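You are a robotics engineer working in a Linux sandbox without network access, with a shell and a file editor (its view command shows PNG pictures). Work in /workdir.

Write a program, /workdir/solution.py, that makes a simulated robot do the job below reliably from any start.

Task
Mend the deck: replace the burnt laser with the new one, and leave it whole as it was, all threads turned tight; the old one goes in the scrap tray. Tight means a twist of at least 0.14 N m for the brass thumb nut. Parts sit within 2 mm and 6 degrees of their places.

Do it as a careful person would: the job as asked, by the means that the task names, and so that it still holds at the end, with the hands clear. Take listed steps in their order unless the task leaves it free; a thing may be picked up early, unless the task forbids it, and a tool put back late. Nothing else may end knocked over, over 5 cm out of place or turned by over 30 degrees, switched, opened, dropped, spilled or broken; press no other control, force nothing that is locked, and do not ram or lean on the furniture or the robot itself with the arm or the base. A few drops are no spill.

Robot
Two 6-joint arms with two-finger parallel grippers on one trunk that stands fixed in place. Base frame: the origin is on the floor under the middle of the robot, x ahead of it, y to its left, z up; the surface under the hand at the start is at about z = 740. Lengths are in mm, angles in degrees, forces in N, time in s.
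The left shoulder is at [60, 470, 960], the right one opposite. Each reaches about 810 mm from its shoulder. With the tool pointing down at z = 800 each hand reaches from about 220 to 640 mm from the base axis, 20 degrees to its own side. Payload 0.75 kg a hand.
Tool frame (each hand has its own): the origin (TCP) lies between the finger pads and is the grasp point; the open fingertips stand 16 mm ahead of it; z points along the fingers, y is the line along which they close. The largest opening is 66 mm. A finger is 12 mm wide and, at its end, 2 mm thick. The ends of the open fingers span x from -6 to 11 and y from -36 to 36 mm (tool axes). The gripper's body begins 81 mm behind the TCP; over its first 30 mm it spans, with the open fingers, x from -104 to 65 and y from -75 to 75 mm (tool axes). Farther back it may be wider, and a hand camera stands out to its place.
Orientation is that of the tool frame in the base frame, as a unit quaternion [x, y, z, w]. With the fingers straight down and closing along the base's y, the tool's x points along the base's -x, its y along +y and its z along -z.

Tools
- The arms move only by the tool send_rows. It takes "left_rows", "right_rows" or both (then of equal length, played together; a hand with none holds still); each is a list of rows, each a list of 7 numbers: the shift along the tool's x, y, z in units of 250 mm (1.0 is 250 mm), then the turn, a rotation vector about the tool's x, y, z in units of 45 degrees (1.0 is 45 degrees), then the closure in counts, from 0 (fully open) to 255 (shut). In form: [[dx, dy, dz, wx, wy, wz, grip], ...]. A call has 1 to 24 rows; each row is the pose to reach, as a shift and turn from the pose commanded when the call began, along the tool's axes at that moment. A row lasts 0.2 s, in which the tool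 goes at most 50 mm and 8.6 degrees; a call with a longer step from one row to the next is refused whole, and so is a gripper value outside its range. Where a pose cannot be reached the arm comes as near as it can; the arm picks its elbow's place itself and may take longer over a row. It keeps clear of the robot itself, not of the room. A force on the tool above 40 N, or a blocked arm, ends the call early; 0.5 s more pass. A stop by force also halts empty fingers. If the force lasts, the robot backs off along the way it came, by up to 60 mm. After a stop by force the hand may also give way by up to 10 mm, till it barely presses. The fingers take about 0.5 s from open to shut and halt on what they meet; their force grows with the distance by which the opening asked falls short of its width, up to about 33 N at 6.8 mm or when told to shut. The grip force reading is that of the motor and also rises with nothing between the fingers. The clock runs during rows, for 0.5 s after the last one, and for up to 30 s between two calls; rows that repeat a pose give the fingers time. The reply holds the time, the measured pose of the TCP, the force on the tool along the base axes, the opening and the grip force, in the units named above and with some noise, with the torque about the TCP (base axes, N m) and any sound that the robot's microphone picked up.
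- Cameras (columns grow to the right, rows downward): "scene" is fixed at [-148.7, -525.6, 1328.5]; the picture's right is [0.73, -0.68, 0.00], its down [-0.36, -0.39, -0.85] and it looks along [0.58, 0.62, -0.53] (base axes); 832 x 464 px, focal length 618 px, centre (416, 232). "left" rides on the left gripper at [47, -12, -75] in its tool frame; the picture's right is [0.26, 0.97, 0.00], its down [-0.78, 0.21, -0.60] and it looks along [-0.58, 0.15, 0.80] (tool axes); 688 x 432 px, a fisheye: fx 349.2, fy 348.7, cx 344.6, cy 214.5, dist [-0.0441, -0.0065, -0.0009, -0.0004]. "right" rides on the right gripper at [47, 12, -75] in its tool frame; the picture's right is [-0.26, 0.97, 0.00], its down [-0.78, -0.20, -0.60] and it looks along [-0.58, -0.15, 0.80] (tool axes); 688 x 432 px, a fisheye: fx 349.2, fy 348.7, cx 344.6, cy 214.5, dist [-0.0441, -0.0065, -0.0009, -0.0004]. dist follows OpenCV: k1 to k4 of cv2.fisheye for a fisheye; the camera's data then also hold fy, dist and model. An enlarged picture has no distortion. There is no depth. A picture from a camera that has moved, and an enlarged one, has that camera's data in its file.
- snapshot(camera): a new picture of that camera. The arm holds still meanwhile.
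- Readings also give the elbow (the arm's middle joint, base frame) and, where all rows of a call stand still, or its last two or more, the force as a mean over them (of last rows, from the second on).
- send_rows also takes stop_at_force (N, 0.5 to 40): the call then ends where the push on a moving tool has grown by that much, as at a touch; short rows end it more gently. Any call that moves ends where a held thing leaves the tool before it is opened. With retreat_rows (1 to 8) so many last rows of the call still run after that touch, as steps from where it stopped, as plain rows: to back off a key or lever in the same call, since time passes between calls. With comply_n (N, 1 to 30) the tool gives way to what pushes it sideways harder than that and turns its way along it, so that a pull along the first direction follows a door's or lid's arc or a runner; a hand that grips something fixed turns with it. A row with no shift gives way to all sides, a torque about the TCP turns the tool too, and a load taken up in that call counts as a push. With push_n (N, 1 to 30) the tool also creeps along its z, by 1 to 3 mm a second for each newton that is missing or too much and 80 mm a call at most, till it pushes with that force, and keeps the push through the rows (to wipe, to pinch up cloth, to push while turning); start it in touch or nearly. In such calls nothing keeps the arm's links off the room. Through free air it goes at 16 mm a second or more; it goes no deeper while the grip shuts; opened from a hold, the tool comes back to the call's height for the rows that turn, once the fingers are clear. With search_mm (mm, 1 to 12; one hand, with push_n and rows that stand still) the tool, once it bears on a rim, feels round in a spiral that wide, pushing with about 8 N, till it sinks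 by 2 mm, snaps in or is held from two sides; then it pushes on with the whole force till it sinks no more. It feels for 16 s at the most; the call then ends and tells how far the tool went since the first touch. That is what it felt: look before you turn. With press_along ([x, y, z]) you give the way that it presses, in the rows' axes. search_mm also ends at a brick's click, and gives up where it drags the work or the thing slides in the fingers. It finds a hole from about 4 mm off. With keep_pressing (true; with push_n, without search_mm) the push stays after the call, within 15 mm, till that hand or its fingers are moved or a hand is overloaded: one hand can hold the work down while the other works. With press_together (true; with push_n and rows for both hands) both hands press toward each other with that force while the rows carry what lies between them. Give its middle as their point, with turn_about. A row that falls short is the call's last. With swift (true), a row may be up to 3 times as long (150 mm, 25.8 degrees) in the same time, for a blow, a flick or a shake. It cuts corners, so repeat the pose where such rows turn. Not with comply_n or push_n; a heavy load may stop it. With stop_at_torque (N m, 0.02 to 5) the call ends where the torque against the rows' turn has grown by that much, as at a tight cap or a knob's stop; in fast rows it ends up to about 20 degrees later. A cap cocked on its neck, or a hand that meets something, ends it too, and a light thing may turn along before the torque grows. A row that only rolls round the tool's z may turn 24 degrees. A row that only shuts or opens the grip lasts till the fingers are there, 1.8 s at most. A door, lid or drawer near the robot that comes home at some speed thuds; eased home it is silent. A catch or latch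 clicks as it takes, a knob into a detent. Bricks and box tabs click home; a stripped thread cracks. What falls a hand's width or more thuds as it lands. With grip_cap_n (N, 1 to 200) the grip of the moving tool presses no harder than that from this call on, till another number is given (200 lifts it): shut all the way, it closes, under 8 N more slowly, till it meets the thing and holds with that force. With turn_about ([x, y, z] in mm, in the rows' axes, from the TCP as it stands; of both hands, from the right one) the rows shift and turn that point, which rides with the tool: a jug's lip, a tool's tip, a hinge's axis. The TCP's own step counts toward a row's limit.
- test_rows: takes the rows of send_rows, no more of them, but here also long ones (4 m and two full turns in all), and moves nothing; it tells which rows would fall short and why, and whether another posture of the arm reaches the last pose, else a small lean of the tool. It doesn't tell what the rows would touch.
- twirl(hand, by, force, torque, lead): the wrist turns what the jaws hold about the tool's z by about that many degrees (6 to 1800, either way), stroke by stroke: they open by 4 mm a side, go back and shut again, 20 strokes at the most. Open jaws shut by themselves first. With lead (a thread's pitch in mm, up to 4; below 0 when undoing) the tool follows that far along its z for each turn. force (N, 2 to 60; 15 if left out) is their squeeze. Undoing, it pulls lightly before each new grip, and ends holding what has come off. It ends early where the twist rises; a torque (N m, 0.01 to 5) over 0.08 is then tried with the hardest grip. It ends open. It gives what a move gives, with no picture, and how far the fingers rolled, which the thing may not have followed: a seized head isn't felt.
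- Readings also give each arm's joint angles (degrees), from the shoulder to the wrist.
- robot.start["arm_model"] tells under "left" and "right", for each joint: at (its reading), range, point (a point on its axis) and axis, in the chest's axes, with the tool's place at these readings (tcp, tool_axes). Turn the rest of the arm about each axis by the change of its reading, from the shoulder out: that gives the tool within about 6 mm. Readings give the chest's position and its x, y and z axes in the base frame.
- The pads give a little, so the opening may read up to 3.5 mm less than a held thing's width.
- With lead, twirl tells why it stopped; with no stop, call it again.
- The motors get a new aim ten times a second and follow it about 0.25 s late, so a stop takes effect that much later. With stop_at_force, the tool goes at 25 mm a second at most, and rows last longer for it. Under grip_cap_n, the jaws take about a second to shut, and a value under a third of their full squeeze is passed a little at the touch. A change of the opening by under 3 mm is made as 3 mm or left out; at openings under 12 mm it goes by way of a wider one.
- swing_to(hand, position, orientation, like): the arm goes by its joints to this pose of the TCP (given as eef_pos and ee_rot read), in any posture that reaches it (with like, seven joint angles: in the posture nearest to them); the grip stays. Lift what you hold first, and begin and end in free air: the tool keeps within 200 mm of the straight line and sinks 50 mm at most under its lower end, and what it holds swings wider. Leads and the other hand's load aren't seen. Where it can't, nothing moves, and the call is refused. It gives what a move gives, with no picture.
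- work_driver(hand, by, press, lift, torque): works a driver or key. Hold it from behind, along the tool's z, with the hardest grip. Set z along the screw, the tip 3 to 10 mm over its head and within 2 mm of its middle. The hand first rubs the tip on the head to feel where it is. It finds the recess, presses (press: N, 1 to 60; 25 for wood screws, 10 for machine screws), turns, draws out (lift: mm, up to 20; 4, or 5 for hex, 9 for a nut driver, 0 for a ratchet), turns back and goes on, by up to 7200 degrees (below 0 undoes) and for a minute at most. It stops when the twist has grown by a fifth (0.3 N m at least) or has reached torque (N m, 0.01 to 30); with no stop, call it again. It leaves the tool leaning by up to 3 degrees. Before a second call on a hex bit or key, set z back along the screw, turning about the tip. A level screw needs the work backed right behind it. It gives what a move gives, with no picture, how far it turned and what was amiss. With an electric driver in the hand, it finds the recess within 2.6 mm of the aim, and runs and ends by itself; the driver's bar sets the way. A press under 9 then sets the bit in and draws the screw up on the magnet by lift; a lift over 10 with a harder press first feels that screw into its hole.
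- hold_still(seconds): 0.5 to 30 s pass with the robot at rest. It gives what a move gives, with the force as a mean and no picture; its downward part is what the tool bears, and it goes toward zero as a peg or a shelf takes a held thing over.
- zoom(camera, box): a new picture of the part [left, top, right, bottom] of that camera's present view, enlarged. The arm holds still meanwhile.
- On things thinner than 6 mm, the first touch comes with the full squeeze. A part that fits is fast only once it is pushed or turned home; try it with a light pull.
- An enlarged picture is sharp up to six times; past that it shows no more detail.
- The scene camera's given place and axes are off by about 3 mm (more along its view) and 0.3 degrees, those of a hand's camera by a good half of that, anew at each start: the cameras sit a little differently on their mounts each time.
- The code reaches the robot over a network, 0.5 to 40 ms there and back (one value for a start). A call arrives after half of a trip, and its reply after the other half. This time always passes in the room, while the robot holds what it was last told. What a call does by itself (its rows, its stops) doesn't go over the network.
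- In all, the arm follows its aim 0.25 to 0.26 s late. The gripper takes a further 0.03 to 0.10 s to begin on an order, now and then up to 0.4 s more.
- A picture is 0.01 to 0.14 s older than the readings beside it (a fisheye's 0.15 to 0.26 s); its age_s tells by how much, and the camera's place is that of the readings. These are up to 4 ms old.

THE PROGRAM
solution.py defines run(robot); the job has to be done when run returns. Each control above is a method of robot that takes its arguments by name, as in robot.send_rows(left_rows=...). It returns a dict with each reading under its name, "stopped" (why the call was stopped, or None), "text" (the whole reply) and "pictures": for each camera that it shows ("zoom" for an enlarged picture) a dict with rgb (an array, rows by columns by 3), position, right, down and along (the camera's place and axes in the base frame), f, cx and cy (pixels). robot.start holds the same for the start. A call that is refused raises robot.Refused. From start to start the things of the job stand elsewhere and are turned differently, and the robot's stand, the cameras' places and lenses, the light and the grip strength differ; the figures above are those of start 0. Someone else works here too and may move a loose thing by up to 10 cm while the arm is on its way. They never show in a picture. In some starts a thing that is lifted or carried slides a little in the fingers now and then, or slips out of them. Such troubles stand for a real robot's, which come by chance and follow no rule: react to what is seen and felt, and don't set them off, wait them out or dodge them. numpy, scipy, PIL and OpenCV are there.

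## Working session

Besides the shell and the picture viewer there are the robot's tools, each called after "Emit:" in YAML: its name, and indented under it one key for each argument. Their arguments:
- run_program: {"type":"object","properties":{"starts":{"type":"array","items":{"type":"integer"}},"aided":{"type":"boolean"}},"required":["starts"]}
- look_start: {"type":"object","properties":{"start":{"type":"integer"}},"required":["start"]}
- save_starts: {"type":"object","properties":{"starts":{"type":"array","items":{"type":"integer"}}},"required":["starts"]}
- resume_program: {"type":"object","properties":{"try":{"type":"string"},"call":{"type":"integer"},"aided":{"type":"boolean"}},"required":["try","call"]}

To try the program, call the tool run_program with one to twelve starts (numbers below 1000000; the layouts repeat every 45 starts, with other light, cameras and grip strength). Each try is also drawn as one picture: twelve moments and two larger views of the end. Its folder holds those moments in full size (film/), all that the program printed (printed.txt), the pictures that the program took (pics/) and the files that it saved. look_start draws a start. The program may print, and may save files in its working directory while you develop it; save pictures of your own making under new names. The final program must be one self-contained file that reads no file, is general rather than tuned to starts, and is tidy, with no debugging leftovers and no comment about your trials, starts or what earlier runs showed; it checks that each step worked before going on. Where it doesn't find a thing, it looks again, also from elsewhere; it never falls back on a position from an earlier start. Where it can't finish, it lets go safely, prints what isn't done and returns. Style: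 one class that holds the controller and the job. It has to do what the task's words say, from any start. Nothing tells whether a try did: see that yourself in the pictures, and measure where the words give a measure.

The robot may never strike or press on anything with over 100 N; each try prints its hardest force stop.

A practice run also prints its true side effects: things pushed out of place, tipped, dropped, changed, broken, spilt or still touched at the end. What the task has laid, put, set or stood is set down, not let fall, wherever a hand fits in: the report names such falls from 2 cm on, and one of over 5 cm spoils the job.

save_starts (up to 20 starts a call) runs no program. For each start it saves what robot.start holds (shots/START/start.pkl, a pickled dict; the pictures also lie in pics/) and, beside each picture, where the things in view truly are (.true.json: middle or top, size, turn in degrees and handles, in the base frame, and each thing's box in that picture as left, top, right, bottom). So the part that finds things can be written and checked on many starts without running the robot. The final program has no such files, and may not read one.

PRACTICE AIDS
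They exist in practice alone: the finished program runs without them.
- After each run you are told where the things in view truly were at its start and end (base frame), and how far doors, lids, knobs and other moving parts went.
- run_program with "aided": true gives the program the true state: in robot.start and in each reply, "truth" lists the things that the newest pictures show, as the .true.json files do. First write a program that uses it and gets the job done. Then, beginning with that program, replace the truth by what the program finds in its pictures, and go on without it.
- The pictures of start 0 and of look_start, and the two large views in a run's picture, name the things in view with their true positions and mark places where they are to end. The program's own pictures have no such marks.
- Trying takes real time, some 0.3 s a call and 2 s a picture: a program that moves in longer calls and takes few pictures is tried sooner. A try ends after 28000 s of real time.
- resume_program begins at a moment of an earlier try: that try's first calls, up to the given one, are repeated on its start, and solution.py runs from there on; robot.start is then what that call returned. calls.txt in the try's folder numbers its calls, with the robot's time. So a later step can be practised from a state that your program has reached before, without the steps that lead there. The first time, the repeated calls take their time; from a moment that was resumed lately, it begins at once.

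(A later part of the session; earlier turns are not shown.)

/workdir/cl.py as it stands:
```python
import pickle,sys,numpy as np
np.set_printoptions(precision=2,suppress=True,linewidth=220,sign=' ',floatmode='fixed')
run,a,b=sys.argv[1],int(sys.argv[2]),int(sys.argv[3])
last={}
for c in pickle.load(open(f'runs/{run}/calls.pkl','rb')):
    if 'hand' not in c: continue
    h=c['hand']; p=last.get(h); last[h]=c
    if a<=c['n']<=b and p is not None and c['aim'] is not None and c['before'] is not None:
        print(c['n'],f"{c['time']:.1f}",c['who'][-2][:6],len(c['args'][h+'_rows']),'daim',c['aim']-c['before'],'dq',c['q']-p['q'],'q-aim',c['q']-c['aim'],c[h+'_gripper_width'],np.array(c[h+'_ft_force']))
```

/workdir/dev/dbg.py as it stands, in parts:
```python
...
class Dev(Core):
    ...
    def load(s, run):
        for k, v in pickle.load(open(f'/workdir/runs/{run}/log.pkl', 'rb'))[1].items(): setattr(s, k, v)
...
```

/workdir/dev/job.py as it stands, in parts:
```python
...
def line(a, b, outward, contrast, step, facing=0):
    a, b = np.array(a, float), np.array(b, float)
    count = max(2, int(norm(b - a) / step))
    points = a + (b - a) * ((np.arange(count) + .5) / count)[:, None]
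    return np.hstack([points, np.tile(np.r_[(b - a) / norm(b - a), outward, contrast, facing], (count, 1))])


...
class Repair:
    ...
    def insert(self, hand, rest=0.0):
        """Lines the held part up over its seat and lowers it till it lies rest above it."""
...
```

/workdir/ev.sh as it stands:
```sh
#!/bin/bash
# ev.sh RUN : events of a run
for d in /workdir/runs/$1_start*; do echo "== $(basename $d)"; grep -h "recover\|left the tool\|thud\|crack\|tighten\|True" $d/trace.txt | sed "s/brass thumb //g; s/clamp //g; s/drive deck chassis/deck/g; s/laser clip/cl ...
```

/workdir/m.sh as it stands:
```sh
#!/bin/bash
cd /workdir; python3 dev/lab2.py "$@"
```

Emit:
run_program:
  starts: [47,48,49,50,52,53,58,81]
  aided: true

```text
start 47: the program ran to its end; ended at 768 s after 631 calls; force stops 0; side effects: none; picture: runs/026_start47/film.png
truly, at the start (base frame, mm): new laser middle [379.0, -258.0, 756.0], turned -55.0 degrees; clamp bridge middle [365.0, -40.0, 798.0], turned -90.0 degrees; laser clip middle [365.0, -76.0, 782.0], turned -90.0 degrees; brass thumb nut middle [365.0, 30.0, 808.0], turned -90.0 degrees; brass thumb nut middle [365.0, -110.0, 808.0], turned -90.0 degrees; burnt laser middle [365.0, -66.0, 776.0], turned -90.0 degrees; scrap tray top [380.0, 175.0, 752.0], turned -90.0 degrees; scrap tray middle [380.0, 175.0, 759.0], turned -90.0 degrees; drive deck chassis middle [365.0, -40.0, 779.0], turned -90.0 degrees; blue job tray middle [325.0, -40.0, 767.0], turned -90.0 degrees; leaflet middle [580.0, -40.0, 873.0], turned -90.0 degrees
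truly, at the end (base frame, mm): new laser middle [360.0, -65.0, 776.0], turned -89.0 degrees; clamp bridge middle [360.0, -39.0, 798.0], turned -89.0 degrees; laser clip middle [360.0, -75.0, 782.0], turned -89.0 degrees; brass thumb nut middle [359.0, 31.0, 808.0], turned 68.0 degrees; brass thumb nut middle [361.0, -109.0, 808.0], turned 66.0 degrees; burnt laser middle [377.0, 178.0, 760.0], turned 138.0 degrees; scrap tray top [380.0, 175.0, 752.0], turned -90.0 degrees; scrap tray middle [380.0, 175.0, 759.0], turned -90.0 degrees; white parts box inner wall middle [272.0, -750.0, 741.0], turned to 0.0 degrees (shut 90.0, open 0.0); drive deck chassis middle [360.0, -39.0, 779.0], turned -89.0 degrees; blue job tray middle [325.0, -40.0, 767.0], turned -90.0 degrees; white parts box wall top middle [272.0, -775.0, 741.0], turned to -0.0 degrees (shut 90.0, open 0.0)
truly, parts that move: white parts box inner wall turns from 90 (shut) to 0 (open) degrees: 0 at the start, 0 to 0 on the way, 0 at the end; white parts box wall top turns from 90 (shut) to 0 (open) degrees: -0 at the start, -0 to -0 on the way, -0 at the end
The deck is mended.

start 48: the program ran to its end; ended at 754 s after 633 calls; force stops 0; side effects: none; picture: runs/026_start48/film.png
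truly, at the start (base frame, mm): new laser middle [370.0, -191.0, 760.0], turned 9.0 degrees; clamp bridge middle [365.0, -40.0, 798.0], turned -90.0 degrees; laser clip middle [365.0, -76.0, 782.0], turned -90.0 degrees; brass thumb nut middle [365.0, 30.0, 808.0], turned -90.0 degrees; brass thumb nut middle [365.0, -110.0, 808.0], turned -90.0 degrees; burnt laser middle [365.0, -66.0, 776.0], turned -90.0 degrees; scrap tray top [380.0, 175.0, 752.0], turned -90.0 degrees; scrap tray middle [380.0, 175.0, 759.0], turned -90.0 degrees; leaflet middle [580.0, -40.0, 873.0], turned -90.0 degrees; drive deck chassis middle [365.0, -40.0, 779.0], turned -90.0 degrees; blue job tray middle [325.0, -40.0, 767.0], turned -90.0 degrees
truly, at the end (base frame, mm): new laser middle [361.0, -67.0, 776.0], turned -90.0 degrees; clamp bridge middle [360.0, -41.0, 798.0], turned -90.0 degrees; laser clip middle [361.0, -77.0, 782.0], turned -90.0 degrees; brass thumb nut middle [362.0, 29.0, 808.0], turned 61.0 degrees; brass thumb nut middle [361.0, -111.0, 808.0], turned 63.0 degrees; burnt laser middle [380.0, 177.0, 760.0], turned 138.0 degrees; scrap tray top [380.0, 175.0, 752.0], turned -90.0 degrees; scrap tray middle [380.0, 175.0, 759.0], turned -90.0 degrees; white parts box inner wall middle [272.0, -750.0, 741.0], turned to 0.0 degrees (shut 90.0, open 0.0); drive deck chassis middle [361.0, -41.0, 779.0], turned -90.0 degrees; blue job tray middle [325.0, -40.0, 767.0], turned -90.0 degrees
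truly, parts that move: white parts box inner wall turns from 90 (shut) to 0 (open) degrees: 0 at the start, 0 to 0 on the way, 0 at the end
The deck is mended.

start 49: the program ran to its end; ended at 315 s after 260 calls; force stops 0; side effects: none; picture: runs/026_start49/film.png
truly, at the start (base frame, mm): new laser middle [515.0, -304.0, 756.0], turned -49.0 degrees; clamp bridge middle [465.0, -40.0, 798.0], turned -90.0 degrees; laser clip middle [465.0, -76.0, 782.0], turned -90.0 degrees; brass thumb nut middle [465.0, 30.0, 808.0], turned -90.0 degrees; brass thumb nut middle [465.0, -110.0, 808.0], turned -90.0 degrees; burnt laser middle [465.0, -66.0, 776.0], turned -90.0 degrees; scrap tray top [480.0, 175.0, 752.0], turned -90.0 degrees; scrap tray middle [480.0, 175.0, 759.0], turned -90.0 degrees; blue job tray middle [425.0, -40.0, 767.0], turned -90.0 degrees; drive deck chassis middle [465.0, -40.0, 779.0], turned -90.0 degrees; leaflet middle [680.0, -40.0, 873.0], turned -90.0 degrees
truly, at the end (base frame, mm): new laser middle [515.0, -304.0, 756.0], turned -49.0 degrees; clamp bridge middle [440.0, -39.0, 798.0], turned -92.0 degrees; laser clip middle [439.0, -75.0, 782.0], turned -92.0 degrees; brass thumb nut middle [490.0, 22.0, 775.0], turned -8.0 degrees; brass thumb nut middle [434.0, -174.0, 755.0], turned 87.0 degrees; burnt laser middle [440.0, -65.0, 776.0], turned -92.0 degrees; scrap tray top [480.0, 175.0, 752.0], turned -90.0 degrees; scrap tray middle [480.0, 175.0, 759.0], turned -90.0 degrees; white parts box inner wall middle [372.0, -750.0, 741.0], turned to 0.0 degrees (shut 90.0, open 0.0); drive deck chassis middle [440.0, -39.0, 779.0], turned -92.0 degrees
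truly, parts that move: white parts box inner wall turns from 90 (shut) to 0 (open) degrees: 0 at the start, 0 to 0 on the way, 0 at the end
172 s: the fingers did not get round the left nut
266 s: the left nut is not between the fingers
280 s: the fingers missed the left nut
290 s: the fingers did not get round the left nut
300 s: the fingers did not get round the left nut
310 s: the fingers missed the left nut
Not done: take off the left nut; take off the bridge; take off the clip; put the burnt laser in the scrap tray; fit the new laser; fit the clip; fit the bridge; fasten the right nut; fasten the left nut; push the deck back

start 50: the program ran to its end; ended at 798 s after 649 calls; force stops 0; side effects: none; picture: runs/026_start50/film.png
truly, at the start (base frame, mm): new laser middle [472.0, -114.0, 756.0], turned 85.0 degrees; clamp bridge middle [415.0, 10.0, 798.0], turned -90.0 degrees; laser clip middle [415.0, -26.0, 782.0], turned -90.0 degrees; brass thumb nut middle [415.0, 80.0, 808.0], turned -90.0 degrees; brass thumb nut middle [415.0, -60.0, 808.0], turned -90.0 degrees; burnt laser middle [415.0, -16.0, 776.0], turned -90.0 degrees; scrap tray top [430.0, 225.0, 752.0], turned -90.0 degrees; drive deck chassis middle [415.0, 10.0, 779.0], turned -90.0 degrees; blue job tray middle [375.0, 10.0, 767.0], turned -90.0 degrees; leaflet middle [633.0, 32.0, 873.0], turned -90.0 degrees; scrap tray middle [430.0, 225.0, 759.0], turned -90.0 degrees
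truly, at the end (base frame, mm): new laser middle [408.0, -10.0, 776.0], turned -87.0 degrees; clamp bridge middle [407.0, 16.0, 798.0], turned -87.0 degrees; laser clip middle [408.0, -20.0, 782.0], turned -87.0 degrees; brass thumb nut middle [403.0, 86.0, 808.0], turned 52.0 degrees; brass thumb nut middle [410.0, -54.0, 808.0], turned 67.0 degrees; burnt laser middle [431.0, 228.0, 760.0], turned 148.0 degrees; scrap tray top [430.0, 225.0, 752.0], turned -90.0 degrees; scrap tray middle [430.0, 225.0, 759.0], turned -90.0 degrees; white parts box inner wall middle [322.0, -700.0, 741.0], turned to 0.0 degrees (shut 90.0, open 0.0); white parts box wall top middle [322.0, -725.0, 741.0], turned to -0.0 degrees (shut 90.0, open 0.0); white parts box front wall middle [322.0, -751.0, 741.0], turned to -0.0 degrees (shut 90.0, open 0.0); white parts box left front ear middle [431.0, -749.0, 741.0], turned to -0.0 degrees (shut 90.0, open 0.0); white parts box right front ear middle [213.0, -749.0, 741.0], turned to -0.0 degrees (shut 90.0, open 0.0)
truly, parts that move: white parts box inner wall turns from 90 (shut) to 0 (open) degrees: 0 at the start, 0 to 0 on the way, 0 at the end; white parts box wall top turns from 90 (shut) to 0 (open) degrees: -0 at the start, -0 to -0 on the way, -0 at the end; white parts box front wall turns from 90 (shut) to 0 (open) degrees: -0 at the start, -0 to -0 on the way, -0 at the end; white parts box left front ear turns from 90 (shut) to 0 (open) degrees: -0 at the start, -0 to -0 on the way, -0 at the end; white parts box right front ear turns from 90 (shut) to 0 (open) degrees: -0 at the start, -0 to -0 on the way, -0 at the end
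644 s: the left nut slipped from the left hand
The deck is mended.

start 52: the program ran to its end; ended at 912 s after 724 calls; force stops 0; side effects: none; picture: runs/026_start52/film.png
truly, at the start (base frame, mm): new laser middle [481.0, -187.0, 756.0], turned -45.0 degrees; clamp bridge middle [415.0, 60.0, 798.0], turned -90.0 degrees; laser clip middle [415.0, 24.0, 782.0], turned -90.0 degrees; brass thumb nut middle [415.0, 130.0, 808.0], turned -90.0 degrees; brass thumb nut middle [415.0, -10.0, 808.0], turned -90.0 degrees; burnt laser middle [415.0, 34.0, 776.0], turned -90.0 degrees; scrap tray top [448.0, 216.0, 752.0], turned 171.0 degrees; scrap tray middle [448.0, 216.0, 759.0], turned 171.0 degrees; drive deck chassis middle [415.0, 60.0, 779.0], turned -90.0 degrees; leaflet middle [630.0, 60.0, 873.0], turned -90.0 degrees; blue job tray middle [375.0, 60.0, 767.0], turned -90.0 degrees
truly, at the end (base frame, mm): new laser middle [403.0, 19.0, 776.0], turned -94.0 degrees; clamp bridge middle [405.0, 44.0, 798.0], turned -94.0 degrees; laser clip middle [402.0, 9.0, 782.0], turned -94.0 degrees; brass thumb nut middle [409.0, 115.0, 808.0], turned 64.0 degrees; brass thumb nut middle [400.0, -25.0, 808.0], turned 75.0 degrees; burnt laser middle [448.0, 217.0, 760.0], turned 147.0 degrees; scrap tray top [448.0, 216.0, 752.0], turned 171.0 degrees; scrap tray middle [448.0, 216.0, 759.0], turned 171.0 degrees; white parts box inner wall middle [322.0, -650.0, 741.0], turned to 0.0 degrees (shut 90.0, open 0.0); white parts box wall top middle [322.0, -675.0, 741.0], turned to -0.0 degrees (shut 90.0, open 0.0); white parts box front wall middle [322.0, -701.0, 741.0], turned to -0.0 degrees (shut 90.0, open 0.0);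 white parts box left front ear middle [431.0, -699.0, 741.0], turned to -0.0 degrees (shut 90.0, open 0.0); white parts box right front ear middle [213.0, -699.0, 741.0], turned to -0.0 degrees (shut 90.0, open 0.0); blue job tray middle [375.0, 60.0, 767.0], turned -90.0 degrees; drive deck chassis middle [405.0, 45.0, 779.0], turned -94.0 degrees
truly, parts that move: white parts box inner wall turns from 90 (shut) to 0 (open) degrees: 0 at the start, 0 to 0 on the way, 0 at the end; white parts box wall top turns from 90 (shut) to 0 (open) degrees: -0 at the start, -0 to -0 on the way, -0 at the end; white parts box front wall turns from 90 (shut) to 0 (open) degrees: -0 at the start, -0 to -0 on the way, -0 at the end; white parts box left front ear turns from 90 (shut) to 0 (open) degrees: -0 at the start, -0 to -0 on the way, -0 at the end; white parts box right front ear turns from 90 (shut) to 0 (open) degrees: -0 at the start, -0 to -0 on the way, -0 at the end
28 s: the deck is not where it was
55 s: the deck is not where it was
The deck is mended.

start 53: the program ran to its end; ended at 835 s after 713 calls; force stops 0; side effects: none; picture: runs/026_start53/film.png
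truly, at the start (base frame, mm): new laser middle [488.0, -283.0, 756.0], turned -29.0 degrees; clamp bridge middle [515.0, -90.0, 798.0], turned -90.0 degrees; laser clip middle [515.0, -126.0, 782.0], turned -90.0 degrees; brass thumb nut middle [515.0, -20.0, 808.0], turned -90.0 degrees; brass thumb nut middle [515.0, -160.0, 808.0], turned -90.0 degrees; burnt laser middle [515.0, -116.0, 776.0], turned -90.0 degrees; scrap tray top [505.0, 77.0, 752.0], turned 64.0 degrees; scrap tray middle [505.0, 77.0, 759.0], turned 64.0 degrees; blue job tray middle [475.0, -90.0, 767.0], turned -90.0 degrees; drive deck chassis middle [515.0, -90.0, 779.0], turned -90.0 degrees; leaflet middle [730.0, -90.0, 873.0], turned -90.0 degrees
truly, at the end (base frame, mm): new laser middle [493.0, -131.0, 776.0], turned -88.0 degrees; clamp bridge middle [492.0, -105.0, 798.0], turned -88.0 degrees; laser clip middle [494.0, -141.0, 782.0], turned -88.0 degrees; brass thumb nut middle [490.0, -35.0, 808.0], turned 69.0 degrees; brass thumb nut middle [495.0, -175.0, 808.0], turned 66.0 degrees; burnt laser middle [502.0, 72.0, 760.0], turned 139.0 degrees; scrap tray top [505.0, 77.0, 752.0], turned 64.0 degrees; drive deck chassis middle [492.0, -105.0, 779.0], turned -88.0 degrees; blue job tray middle [475.0, -90.0, 767.0], turned -90.0 degrees
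42 s: the fingers did not get round the bridge
382 s: the new laser is not where it was
The deck is mended.

start 58: the program ran to its end; ended at 751 s after 611 calls; force stops 0; side effects: none; picture: runs/026_start58/film.png
truly, at the start (base frame, mm): new laser middle [390.0, -331.0, 756.0], turned 50.0 degrees; clamp bridge middle [365.0, -90.0, 798.0], turned -90.0 degrees; laser clip middle [365.0, -126.0, 782.0], turned -90.0 degrees; brass thumb nut middle [365.0, -20.0, 808.0], turned -90.0 degrees; brass thumb nut middle [365.0, -160.0, 808.0], turned -90.0 degrees; burnt laser middle [365.0, -116.0, 776.0], turned -90.0 degrees; scrap tray top [380.0, 125.0, 752.0], turned -90.0 degrees; scrap tray middle [380.0, 125.0, 759.0], turned -90.0 degrees; drive deck chassis middle [365.0, -90.0, 779.0], turned -90.0 degrees; blue job tray middle [325.0, -90.0, 767.0], turned -90.0 degrees; leaflet middle [580.0, -90.0, 873.0], turned -90.0 degrees
truly, at the end (base frame, mm): new laser middle [358.0, -121.0, 776.0], turned -88.0 degrees; clamp bridge middle [357.0, -95.0, 798.0], turned -88.0 degrees; laser clip middle [359.0, -131.0, 782.0], turned -87.0 degrees; brass thumb nut middle [354.0, -25.0, 808.0], turned 79.0 degrees; brass thumb nut middle [360.0, -165.0, 808.0], turned 77.0 degrees; burnt laser middle [381.0, 126.0, 760.0], turned 133.0 degrees; scrap tray top [380.0, 125.0, 752.0], turned -90.0 degrees; scrap tray middle [380.0, 125.0, 759.0], turned -90.0 degrees; drive deck chassis middle [357.0, -95.0, 779.0], turned -88.0 degrees; blue job tray middle [325.0, -90.0, 767.0], turned -90.0 degrees; leaflet middle [580.0, -90.0, 873.0], turned -90.0 degrees
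The deck is mended.

start 81: the program ran to its end; ended at 784 s after 642 calls; force stops 0; side effects: none; picture: runs/026_start81/film.png
truly, at the start (base frame, mm): new laser middle [294.0, 34.0, 756.0], turned 49.0 degrees; clamp bridge middle [365.0, -90.0, 798.0], turned -90.0 degrees; laser clip middle [365.0, -126.0, 782.0], turned -90.0 degrees; brass thumb nut middle [365.0, -20.0, 808.0], turned -90.0 degrees; brass thumb nut middle [365.0, -160.0, 808.0], turned -90.0 degrees; burnt laser middle [365.0, -116.0, 776.0], turned -90.0 degrees; scrap tray top [380.0, 125.0, 752.0], turned -90.0 degrees; scrap tray middle [380.0, 125.0, 759.0], turned -90.0 degrees; drive deck chassis middle [365.0, -90.0, 779.0], turned -90.0 degrees; blue job tray middle [325.0, -90.0, 767.0], turned -90.0 degrees; leaflet middle [580.0, -90.0, 873.0], turned -90.0 degrees
truly, at the end (base frame, mm): new laser middle [359.0, -123.0, 776.0], turned -87.0 degrees; clamp bridge middle [357.0, -97.0, 798.0], turned -87.0 degrees; laser clip middle [359.0, -133.0, 782.0], turned -87.0 degrees; brass thumb nut middle [354.0, -28.0, 808.0], turned 60.0 degrees; brass thumb nut middle [360.0, -167.0, 808.0], turned 61.0 degrees; burnt laser middle [380.0, 125.0, 760.0], turned 133.0 degrees; scrap tray top [380.0, 125.0, 752.0], turned -90.0 degrees; scrap tray middle [380.0, 125.0, 759.0], turned -90.0 degrees; drive deck chassis middle [357.0, -98.0, 779.0], turned -87.0 degrees; blue job tray middle [325.0, -90.0, 767.0], turned -90.0 degrees; leaflet middle [580.0, -90.0, 873.0], turned -90.0 degrees
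The deck is mended.
```

```bash
cd /workdir; ./ev.sh 026 300; grep -v " est " runs/026_start49/trace.txt | awk '$1+0>155' | cut -c1-130 | head -60
```

```text
== 026_start47
 592.1 #493 stroke 2187.48 20.5 -0.19 70.97 True
 611.9 #518 tighten 0.03 [0.12 0.07 0.09 0.1  0.15 0.09 0.23 0.22 0.2  0.12 0.25 0.22 0.25] 20.5
 742 #604 stroke 2182.34 20.5 -0.17 71.62 True
 760.4 #627 tighten 0.03 [0.08 0.11 0.15 0.15 0.15 0.16 0.18 0.18 0.22 0.18 0.28] 20.5
== 026_start48
 582.2 #485 stroke 2184.62 20.6 -0.12 70.16 True
 601.3 #510 tighten 0.01 [0.18 0.18 0.16 0.14 0.18 0.16 0.19 0.18 0.17 0.21 0.23 0.23] 20.4
 727.1 #603 stroke 2198.99 20.4 -0.24 71.71 True
 746.6 #629 tighten 0.04 [0.08 0.06 0.06 0.07 0.08 0.11 0.14 0.19 0.15 0.25 0.19 0.23 0.27] 20.6
== 026_start49
 171.8 #128 !!!!! recover [(new laser, [515, -304, 756], -49, 0), (bridge, [443, -51, 798], -95, 0), (clip, [440, -87, 782], -95, 0), (nut, [449, 19, 808], -95, 0), (nut, [434, -174, 755], 87, 0), (burnt laser, [441, -77, 776], -95, 0), (deck, [443, -51, 779], -95, 0)]
 266.3 #203 !!!!! recover [(new laser, [515, -304, 756], -49, 0), (bridge, [440, -39, 798], -92, 0), (clip, [439, -75, 782], -92, 0), (nut, [490, 22, 775], -8, 91), (nut, [434, -174, 755], 87, 0), (burnt laser, [440, -65, 776], -92, 0), (deck, [440, -39, 779], -92, 0)]
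 279.9 #217 !!!!! recover [(new laser, [515, -304, 756], -49, 0), (bridge, [440, -39, 798], -92, 0), (clip, [439, -75, 782], -92, 0), (nut, [490, 22, 775], -8, 91), (nut, [434, -174, 755], 87, 0), (burnt laser, [440, -65, 776], -92, 0), (deck, [440, -39, 779], -92, 0)]
 290.5 #231 !!!!! recover [(new laser, [515, -304, 756], -49, 0), (bridge, [440, -39, 798], -92, 0), (clip, [439, -75, 782], -92, 0), (nut, [490, 22, 775], -8, 91), (nut, [434, -174, 755], 87, 0), (burnt laser, [440, -65, 776], -92, 0), (deck, [440, -39, 779], -92, 0)]
 299.8 #244 !!!!! recover [(new laser, [515, -304, 756], -49, 0), (bridge, [440, -39, 798], -92, 0), (clip, [439, -75, 782], -92, 0), (nut, [490, 22, 775], -8, 91), (nut, [434, -174, 755], 87, 0), (burnt laser, [440, -65, 776], -92, 0), (deck, [440, -39, 779], -92, 0)]
== 026_start50
 601.2 #486 stroke 2186.9 20.5 -0.05 70.72 True
 618.3 #508 tighten 0 [0.19 0.22 0.2  0.21 0.14 0.18 0.18 0.21 0.22 0.27] 20.5
   #529 send_rows [stopped in row 5 (left hand): the held thing left the tool
 644.2 #529 !!!!! recover [(new laser, [409, -13, 776], -88, 0), (bridge, [408, 12, 798], -88, 0), (clip, [409, -23, 782], -88, 0), (nut, [437, 140, 755], 74, 0), (nut, [410, -57, 808], 66, 0), (burnt laser, [431, 227, 760], 148, 0), (deck, [408, 13, 779], -88, 0)]
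 765.4 #612 stroke 2175.66 20.5 -0.17 70.5 True
 790.4 #645 tighten 0.02 [0.12 0.15 0.15 0.15 0.18 0.14 0.22 0.08 0.15 0.15 0.1  0.1  0.12 0.03 0.17 0.17 0.18 0.19 0.16 0.2 ] 20.5
== 026_start52
  28.4 #19 !!!!! recover [(new laser, [481, -187, 756], -45, 0), (bridge, [415, 60, 798], -90, 0), (clip, [415, 24, 782], -90, 0), (nut, [415, 130, 808], -90, 0), (nut, [415, -10, 808], -90, 0), (burnt laser, [415, 34, 776], -90, 0), (deck, [415, 60, 779], -90, 0)]
  54.9 #35 !!!!! recover [(new laser, [481, -187, 756], -45, 0), (bridge, [415, 60, 798], -90, 0), (clip, [415, 24, 782], -90, 0), (nut, [415, 130, 808], -90, 0), (nut, [415, -10, 808], -90, 0), (burnt laser, [415, 34, 776], -90, 0), (deck, [415, 60, 779], -90, 0)]
 733.6 #584 stroke 2175.3 20.4 -0.13 69.85 True
 750.6 #605 tighten -0.01 [0.11 0.14 0.14 0.15 0.25 0.15 0.21 0.26] 20.4
 886.3 #697 stroke 2199.05 20.2 -0.2 71.88 True
 904.3 #720 tighten 0.02 [0.1  0.06 0.04 0.08 0.08 0.11 0.19 0.18 0.23 0.24 0.25] 20.4
== 026_start53
  42.4 #35 !!!!! recover [(new laser, [488, -283, 756], -29, 0), (bridge, [515, -90, 798], -90, 0), (clip, [515, -126, 782], -90, 0), (nut, [515, -20, 808], -90, 0), (nut, [515, -160, 808], -90, 0), (burnt laser, [515, -116, 776], -90, 0), (deck, [515, -90, 779], -90, 0)]
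 381.5 #305 !!!!! recover [(new laser, [488, -283, 756], -29, 0), (bridge, [372, -275, 755], -85, 0), (clip, [561, -353, 754], -85, 0), (nut, [382, -18, 754], 88, 0), (burnt laser, [502, 73, 760], 139, 0), (deck, [459, -135, 779], -85, 0)]
 624.9 #535 stroke 2187.52 20.6 -0.1 69.44 True
 646 #562 tighten 0.04 [0.08 0.08 0.11 0.08 0.09 0.12 0.12 0.16 0.13 0.16 0.18 0.17 0.2  0.21 0.29] 20.6
 772.8 #651 stroke 2183.38 20.4 -0.14 73 True
 791.7 #676 tighten 0.04 [0.13 0.1  0.08 0.12 0.08 0.11 0.13 0.13 0.16 0.15 0.2  0.26 0.26] 20.6
== 026_start58
 591.4 #488 stroke 2185.55 20.4 -0.11 72.63 True
 605.6 #506 tighten 0.04 [0.16 0.14 0.22 0.26 0.2  0.18] 20.4
 730.8 #591 stroke 2190.67 20.4 -0.2 73.26 True
 743.3 #607 tighten 0.04 [0.14 0.22 0.27] 20.4
== 026_start81
 599.7 #490 stroke 2185.08 20.8 -0.21 70.69 True
 620.7 #516 tighten 0.03 [ 0.09  0.09  0.03 -0.02  0.02  0.01  0.07  0.17  0.11  0.13  0.28  0.26  0.26] 20.4
 756.4 #612 stroke 2199.38 20.4 -0.15 69.8 True
 776.8 #638 tighten 0.03 [0.17 0.15 0.14 0.12 0.18 0.2  0.17 0.19 0.18 0.21 0.22 0.25] 20.4
 165.2 #120 deck left 8 0.71 [ 0.31 -2.41 -1.04] [-0.11  0.03 -2.21]
 167.2 #123 deck left 8 0.72 [-0.11  0.02  0.  ] [-0.05 -0.05  0.04]
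 171.8 #128 settle 3 [ 1.39 -0.87  3.38  0.07  0.01  0.07]
 171.8 #128 !!!!! recover [('new laser', [515.0, -304.0, 756.0], -49.0, 0), ('clamp bridge', [443.0, -51.0, 798.0], -95.0, 0), ('l
 174.7 #133 deck left 8 0.72 [-0.12 -0.25 -0.17] [ 0.07  0.07 -0.01]
 176.5 #136 deck left 8 0.72 [-0.05  0.26  0.23] [0.04 0.   0.04]
 178.7 #138 settle 1 [ 0.76 -0.12 -0.65  0.09 -0.01 -0.2 ]
 179.8 #139 clasp left nut 20.8
 187.8 #144 see left nut 0.64 [-0.58 -0.36 -0.68] [-0.01 -0.03 -0.  ]
 190.0 #147 settle 3 [-0.21 -0.21 -0.23 -0.4  -0.19  0.11]
 191.1 #148 clasp left nut 20.6
 200.2 #153 see left nut 0.65 [-2.15  1.3  -0.71] [-0.   -0.03 -0.  ]
 200.2 #153 settle 0 [ 0.5  -0.58  0.65 -0.62 -0.47 -0.  ]
 201.4 #154 clasp left nut 20.4
 210.6 #159 see left nut 0.64 [-1.61  1.13 -0.78] [ 0.01 -0.03 -0.  ]
 213.5 #163 settle 4 [ 0.53  0.14  0.96 -0.81 -0.65 -0.04]
 214.6 #164 clasp left nut 20.5
 223.8 #169 see left nut 0.66 [-1.25  0.94 -0.45] [-0.02 -0.04 -0.  ]
 228.2 #175 settle 5 [ 1.65 -1.67  5.97  0.39  0.41  0.06]
 229.3 #176 clasp left nut 20.4
 238.5 #181 see left nut 0.64 [-1.45  3.69 -0.62] [ 0.   -0.02  0.  ]
 242.8 #187 settle 5 [ 1.41 -1.3   2.48  0.05  0.52 -0.05]
 243.9 #188 clasp left nut 20.6
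 253.1 #193 see left nut 0.64 [-1.17  2.62 -0.31] [-0.02 -0.03  0.  ]
 256.0 #197 settle 4 [ 0.64 -0.68  0.81  0.17  0.48 -0.01]
 257.1 #198 clasp left nut 20.6
 266.3 #203 see left nut 0.08 [ 2.99 -0.56 -0.56] [-0. -0.  0.]
 266.3 #203 !!!!! recover [('new laser', [515.0, -304.0, 756.0], -49.0, 0), ('clamp bridge', [440.0, -39.0, 798.0], -92.0, 0), ('l
 272.4 #208 deck left 8 0.69 [3.02 2.81 0.06] [-0.18  0.12  3.21]
 274.2 #211 deck left 8 0.71 [ 0.11 -0.02  0.46] [ 0.03  0.01 -0.17]
 278.8 #216 settle 3 [ 0.3  -0.66 -1.67  0.07  0.31  0.09]
 279.9 #217 clasp left nut 0.0
 279.9 #217 !!!!! recover [('new laser', [515.0, -304.0, 756.0], -49.0, 0), ('clamp bridge', [440.0, -39.0, 798.0], -92.0, 0), ('l
 284.2 #223 deck left 8 0.71 [-0.18  0.15 -0.35] [0.   0.06 0.01]
 286.0 #226 deck left 8 0.72 [ 0.06 -0.37 -0.13] [0.01 0.08 0.  ]
 290.5 #231 settle 3 [-0.27 -0.2  -4.41  0.5   0.69  0.28]
 290.5 #231 !!!!! recover [('new laser', [515.0, -304.0, 756.0], -49.0, 0), ('clamp bridge', [440.0, -39.0, 798.0], -92.0, 0), ('l
 293.2 #236 deck left 8 0.71 [-0.15  0.32  0.21] [-0.01  0.06  0.05]
 295.3 #239 deck left 8 0.71 [ 0.23 -0.44  0.07] [-0.07 -0.06  0.05]
 299.8 #244 settle 3 [ 0.35 -0.28 -3.77 -0.07  0.38  0.22]
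 299.8 #244 !!!!! recover [('new laser', [515.0, -304.0, 756.0], -49.0, 0), ('clamp bridge', [440.0, -39.0, 798.0], -92.0, 0), ('l
 302.5 #249 deck left 8 0.71 [-0.05  0.19  0.08] [-0.02  0.03 -0.12]
 304.3 #252 deck left 8 0.71 [-0.1   0.11 -0.07] [ 0.09 -0.03 -0.02]
 309.0 #257 settle 3 [-0.03  0.37  0.06 -0.08  0.46  0.08]
 310.1 #258 clasp left nut 0.0
 310.1 #258 ===== empty_hands
 310.1 #258 ===== withdraw
```

```bash
cd /workdir && python3 cl.py 026_start49 169 202 | cut -c1-215; python3 - <<'E'
import pickle
for c in pickle.load(open('/workdir/runs/026_start49/calls.pkl','rb')):
    if 186<=c['n']<=202: print(c['n'],c['left_eef_pos'],end='; ')
E
./m.sh 026_start49 4 380 193 203 208 211
```

```text
170 224.5 settle 1 daim [ 0.00 -1.68  1.11  0.00 -0.51 -0.20] dq [-0.02 -1.79  2.16  0.02 -1.30  0.58] q-aim [ 0.02  2.20  2.13 -0.02 -1.16 -0.06] 36.4 [ 19.80 -24.10  -2.90]
171 225.3 settle 1 daim [ 0.00  1.60  1.85  0.00 -1.96 -0.01] dq [ 0.01 -0.17  1.95  0.02 -2.04  0.08] q-aim [ 0.03  0.43  2.23  0.01 -1.24  0.03] 36.2 [ 13.60 -14.40   8.60]
172 226.1 settle 1 daim [ 0.00 -2.91  1.95  0.00 -1.08  0.00] dq [-0.01 -1.26  2.05 -0.04 -0.94 -0.02] q-aim [ 0.02  2.08  2.32 -0.03 -1.10  0.01] 36.4 [ 20.60 -24.10  -3.40]
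173 226.8 settle 1 daim [ 0.00 -0.71  2.05  0.00 -1.95  0.00] dq [-0.02 -0.20  0.79  0.09 -0.94 -0.01] q-aim [ 0.00  2.60  1.07  0.06 -0.09  0.00] 36.4 [ 19.30 -22.80  -2.80]
174 227.5 settle 1 daim [ 0.00  2.19 -1.42  0.00  1.26  0.00] dq [-0.00 -0.20 -0.36 -0.04  0.40  0.02] q-aim [ 0.00  0.20  2.13  0.02 -0.95  0.02] 36.4 [-13.70  16.00  -1.30]
175 228.2 settle 1 daim [ 0.07 -2.41  1.85  0.00 -1.61  0.00] dq [ 0.01 -0.02  0.56 -0.02 -0.95 -0.00] q-aim [-0.06  2.59  0.84  0.00 -0.29  0.01] 36.4 [ 18.30 -23.40  -3.50]
176 229.3 jaws 2 daim [-0.06  0.78  0.56  0.00 -0.11  0.00] dq [-0.03 -0.25  0.69 -0.06 -0.34 -0.03] q-aim [-0.04  1.56  0.96 -0.06 -0.51 -0.01] 20.4 [ 1.40 -1.60 -0.80]
177 232.8 unscre 15 daim [   0.00    0.00    0.00    0.00    0.00 -335.79] dq [   0.25   -0.32    0.46    0.24    0.73 -334.87] q-aim [ 0.21  1.23  1.43  0.19  0.21  0.91] 20.4 [-12.10  15.90   0.40]
178 233.9 jaws 2 daim [ 0.16  0.00  1.15  0.09  0.31  0.82] dq [ 0.04  0.19 -0.12 -0.19  0.12  0.02] q-aim [ 0.09  1.42  0.15 -0.09  0.02  0.11] 36.4 [ 13.50 -15.80   1.20]
179 237.5 wind_b 15 daim [   0.00    0.00    0.00    0.00    0.00  335.18] dq [ -0.00  -0.22  -0.11   0.18   0.23 334.49] q-aim [ 0.09  1.20  0.05  0.09  0.25 -0.59] 36.4 [-10.40  12.20   0.00]
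182 239.2 settle 1 daim [-0.18 -1.49 -0.14  0.09 -0.26 -0.33] dq [-0.05 -0.01 -0.71 -0.07  0.14  0.44] q-aim [ 0.21  2.68 -0.52 -0.06  0.65  0.19] 36.4 [-4.30  4.70 -4.40]
183 240.0 settle 1 daim [-0.00 -0.06 -0.47  0.00  0.27 -0.27] dq [ 0.02 -0.12 -0.08 -0.04  0.04  0.03] q-aim [ 0.24  2.63 -0.13 -0.11  0.41  0.49] 36.4 [-5.10  6.40 -5.10]
184 240.7 settle 1 daim [-0.05  0.67 -0.08 -0.01 -0.05 -0.08] dq [-0.05  0.02  0.61  0.01 -0.62 -0.43] q-aim [ 0.23  1.97  0.55 -0.09 -0.15  0.14] 36.4 [ 8.10 -9.50 -2.10]
185 241.4 settle 1 daim [ 0.11 -0.87  0.28  0.00  0.00  0.06] dq [-0.09  0.03 -0.09  0.10  0.13  0.00] q-aim [ 0.03  2.87  0.18  0.01 -0.02  0.09] 36.4 [ 17.60 -20.10  -4.20]
186 242.1 settle 1 daim [ 0.11 -0.22  0.00  0.00 -0.18  0.00] dq [-0.04 -0.30  0.54  0.13 -0.44 -0.07] q-aim [-0.12  2.79  0.73  0.14 -0.28  0.01] 36.4 [ 18.90 -23.30  -4.10]
187 242.8 settle 1 daim [ 0.02 -0.15  0.45  0.04 -0.43  0.00] dq [ 0.01 -0.09  0.13 -0.00 -0.03  0.00] q-aim [-0.13  2.85  0.40  0.10  0.12  0.01] 36.4 [ 7.80 -9.60 -4.30]
188 243.9 jaws 2 daim [-0.11  0.77  0.13  0.00  0.25  0.00] dq [-0.05 -0.04  0.15  0.06 -0.20 -0.03] q-aim [-0.07  2.03  0.42  0.16 -0.34 -0.01] 20.6 [ 17.50 -21.50  -0.70]
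189 247.4 unscre 15 daim [   0.00    0.00    0.00    0.00    0.00 -335.38] dq [   0.19   -0.13   -0.10   -0.08    0.78 -334.56] q-aim [ 0.12  1.91  0.32  0.09  0.45  0.81] 20.5 [ 6.70 -6.30  0.20]
190 248.6 jaws 2 daim [ 0.10  0.00  0.05  0.00  0.58  0.72] dq [ 0.02 -0.08  0.27 -0.21 -0.26 -0.30] q-aim [ 0.04  1.83  0.55 -0.12 -0.40 -0.22] 35.5 [ 10.90 -14.00  -2.10]
191 252.1 wind_b 15 daim [   0.00    0.00    0.00    0.00    0.00  335.28] dq [ -0.01  -0.05   0.09   0.15   0.34 334.94] q-aim [ 0.03  1.78  0.64  0.03 -0.06 -0.55] 35.5 [ 13.10 -16.60   0.10]
194 253.8 settle 1 daim [ 0.01 -1.21  0.53  0.00 -0.71 -0.24] dq [ 0.02  0.13 -0.01 -0.10 -0.19  0.29] q-aim [ 0.03  3.12  0.10 -0.07  0.47 -0.02] 35.5 [ 19.00 -23.30  -3.60]
195 254.6 settle 1 daim [ 0.11 -0.21  0.00  0.00  0.03  0.00] dq [-0.01 -0.48  0.68  0.08 -0.55 -0.03] q-aim [-0.08  2.84  0.78  0.01 -0.12 -0.05] 35.5 [ 6.70 -7.90 -4.90]
196 255.3 settle 1 daim [-0.06 -0.15  0.51  0.00 -0.47 -0.00] dq [ 0.02  0.07 -0.09 -0.04 -0.14  0.03] q-aim [ 0.00  3.06  0.19 -0.03  0.22 -0.02] 35.5 [ 18.40 -23.00  -3.10]
197 256.0 settle 1 daim [ 0.00 -0.26  0.00  0.00 -0.04  0.00] dq [-0.02 -0.21  0.08  0.02 -0.13 -0.02] q-aim [-0.01  3.11  0.27 -0.01  0.13 -0.04] 35.5 [ 12.50 -14.30  -4.70]
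198 257.1 jaws 2 daim [ 0.00  0.82  0.00  0.00  0.24  0.00] dq [ 0.01 -0.04  0.46 -0.12 -0.23  0.03] q-aim [-0.01  2.25  0.74 -0.13 -0.34 -0.02] 20.6 [ 13.20 -16.90  -1.00]
199 260.6 unscre 15 daim [   0.00    0.00    0.00    0.00    0.00 -335.76] dq [   0.18   -0.17   -0.51    0.25    0.89 -334.73] q-aim [ 0.18  2.08  0.22  0.12  0.55  1.01] 20.6 [-5.80  8.90 -2.70]
200 261.7 jaws 2 daim [ 0.15  0.00  0.00  0.02  0.67  0.92] dq [-0.03  0.09 -0.33  0.04  0.13 -0.03] q-aim [-0.00  2.17 -0.11  0.14  0.02  0.06] 35.6 [ 3.30 -4.40 -1.60]
201 265.3 wind_b 15 daim [   0.00    0.00    0.00    0.00    0.00  335.08] dq [  0.07   0.04   0.49  -0.23  -0.06 334.26] q-aim [ 0.06  2.21  0.38 -0.09 -0.04 -0.76] 35.6 [ 7.00 -7.30 -2.40]
186 [439.7, 20.7, 822.6]; 187 [439.6, 20.9, 822.9]; 188 [439.5, 20.6, 822.6]; 189 [439.5, 23.2, 824.3]; 190 [439.0, 22.9, 823.7]; 191 [438.4, 24.3, 823.7]; 192 [438.3, 24.5, 823.5]; Traceback (most recent call last):
  File "<stdin>", line 3, in <module>
KeyError: 'left_eef_pos'
```

View /workdir/pics/m.png

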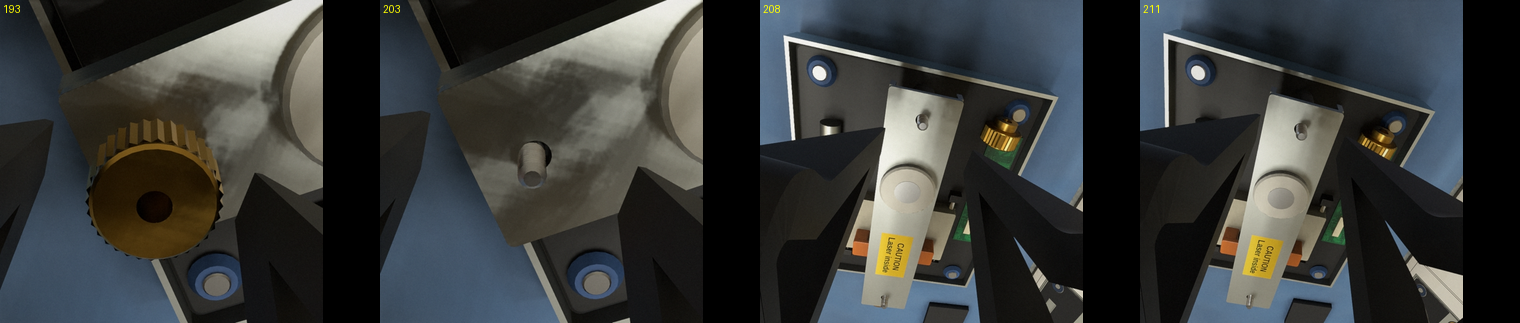

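```bash
cd /workdir && cat > dev/plot.py <<'E'
import numpy as np
from PIL import Image, ImageDraw
def panel(series,title,w=500,h=330,xl=None,yl=None):
    im=Image.new('RGB',(w,h),'white'); d=ImageDraw.Draw(im)
    X=np.concatenate([np.asarray(s[0],float) for s in series]); Y=np.concatenate([np.asarray(s[1],float) for s in series])
    xl=xl or (X.min(),X.max()); yl=yl or tuple(np.percentile(Y,[.2,99.8]))
    fx=lambda x:35+(x-xl[0])/(xl[1]-xl[0]+1e-9)*(w-45); fy=lambda y:h-20-(y-yl[0])/(yl[1]-yl[0]+1e-9)*(h-35)
    for k in range(7):
        x=xl[0]+(xl[1]-xl[0])*k/6; y=yl[0]+(yl[1]-yl[0])*k/6
        d.line([fx(x),15,fx(x),h-20],fill=(225,225,225)); d.line([35,fy(y),w-10,fy(y)],fill=(225,225,225))
        d.text((fx(x)-12,h-16),'%.3g'%x,fill='black'); d.text((1,fy(y)-5),'%.2f'%y,fill='black')
    for x,y,c in series:
        for a,b in zip(x,y): d.ellipse([fx(a)-1,fy(b)-1,fx(a)+1,fy(b)+1],fill=c)
    d.text((40,2),title,fill='black'); return im
def save(ps,cols=3):
    w,h=ps[0].size; W=Image.new('RGB',(w*cols,h*((len(ps)+cols-1)//cols)),'white')
    for k,p in enumerate(ps): W.paste(p,((k%cols)*w,(k//cols)*h))
    W.save('/workdir/pics/m.png')
E
cat > /tmp/b.py <<'E'
import sys,glob,pickle; sys.path.insert(0,'/workdir/dev')
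from plot import *
R=[]
for k,f in enumerate(sorted(glob.glob('/workdir/runs/026_*/calls.pkl'))):
    last={}
    for c in pickle.load(open(f,'rb')):
        if 'hand' not in c: continue
        h=c['hand']; p=last.get(h); last[h]=c
        if p is None or c['aim'] is None or c['before'] is None or c['stopped']: continue
        if c['who'][-2] in ('glide','settle'):
            R.append(np.r_[c['aim'],c['q'],c['aim']-c['before'],c['q']-p['q'],c['who'][-2]=='settle',k,len(c['args'][h+'_rows'])])
R=np.array(R); np.save('/tmp/R.npy',R); aim,q,da,dq,st=R[:,:6],R[:,6:12],R[:,12:18],R[:,18:24],R[:,24]>0
e=q-aim; ps=[]
for j in (1,2,4):
    up=(dq[:,j]>.1)&(da[:,j]>0); dn=(dq[:,j]<-.1)&(da[:,j]<0)
    ps.append(panel([(aim[up&~st,2],e[up&~st,j],'red'),(aim[dn&~st,2],e[dn&~st,j],'blue'),(aim[up&st,2],e[up&st,j],'orange'),(aim[dn&st,2],e[dn&st,j],'cyan')],f'q{j+1}-aim vs aim3',xl=(15,135)))
for j in (1,2,4):
    ok=(aim[:,2]>48)&st
    ps.append(panel([(da[ok,j],dq[ok,j],'red')],f'settle dq{j+1} vs daim',xl=(-3,3) if j==1 else (-1.5,1.5),yl=(-1.2,1.2)))
for j in (0,3,5):
    ok=(aim[:,2]>48)&st
    ps.append(panel([(da[ok,j],dq[ok,j],'red')],f'settle dq{j+1} vs daim',xl=(-.6,.6),yl=(-.6,.6)))
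save(ps)
E
python3 /tmp/b.py
```

```text
(no output)
```

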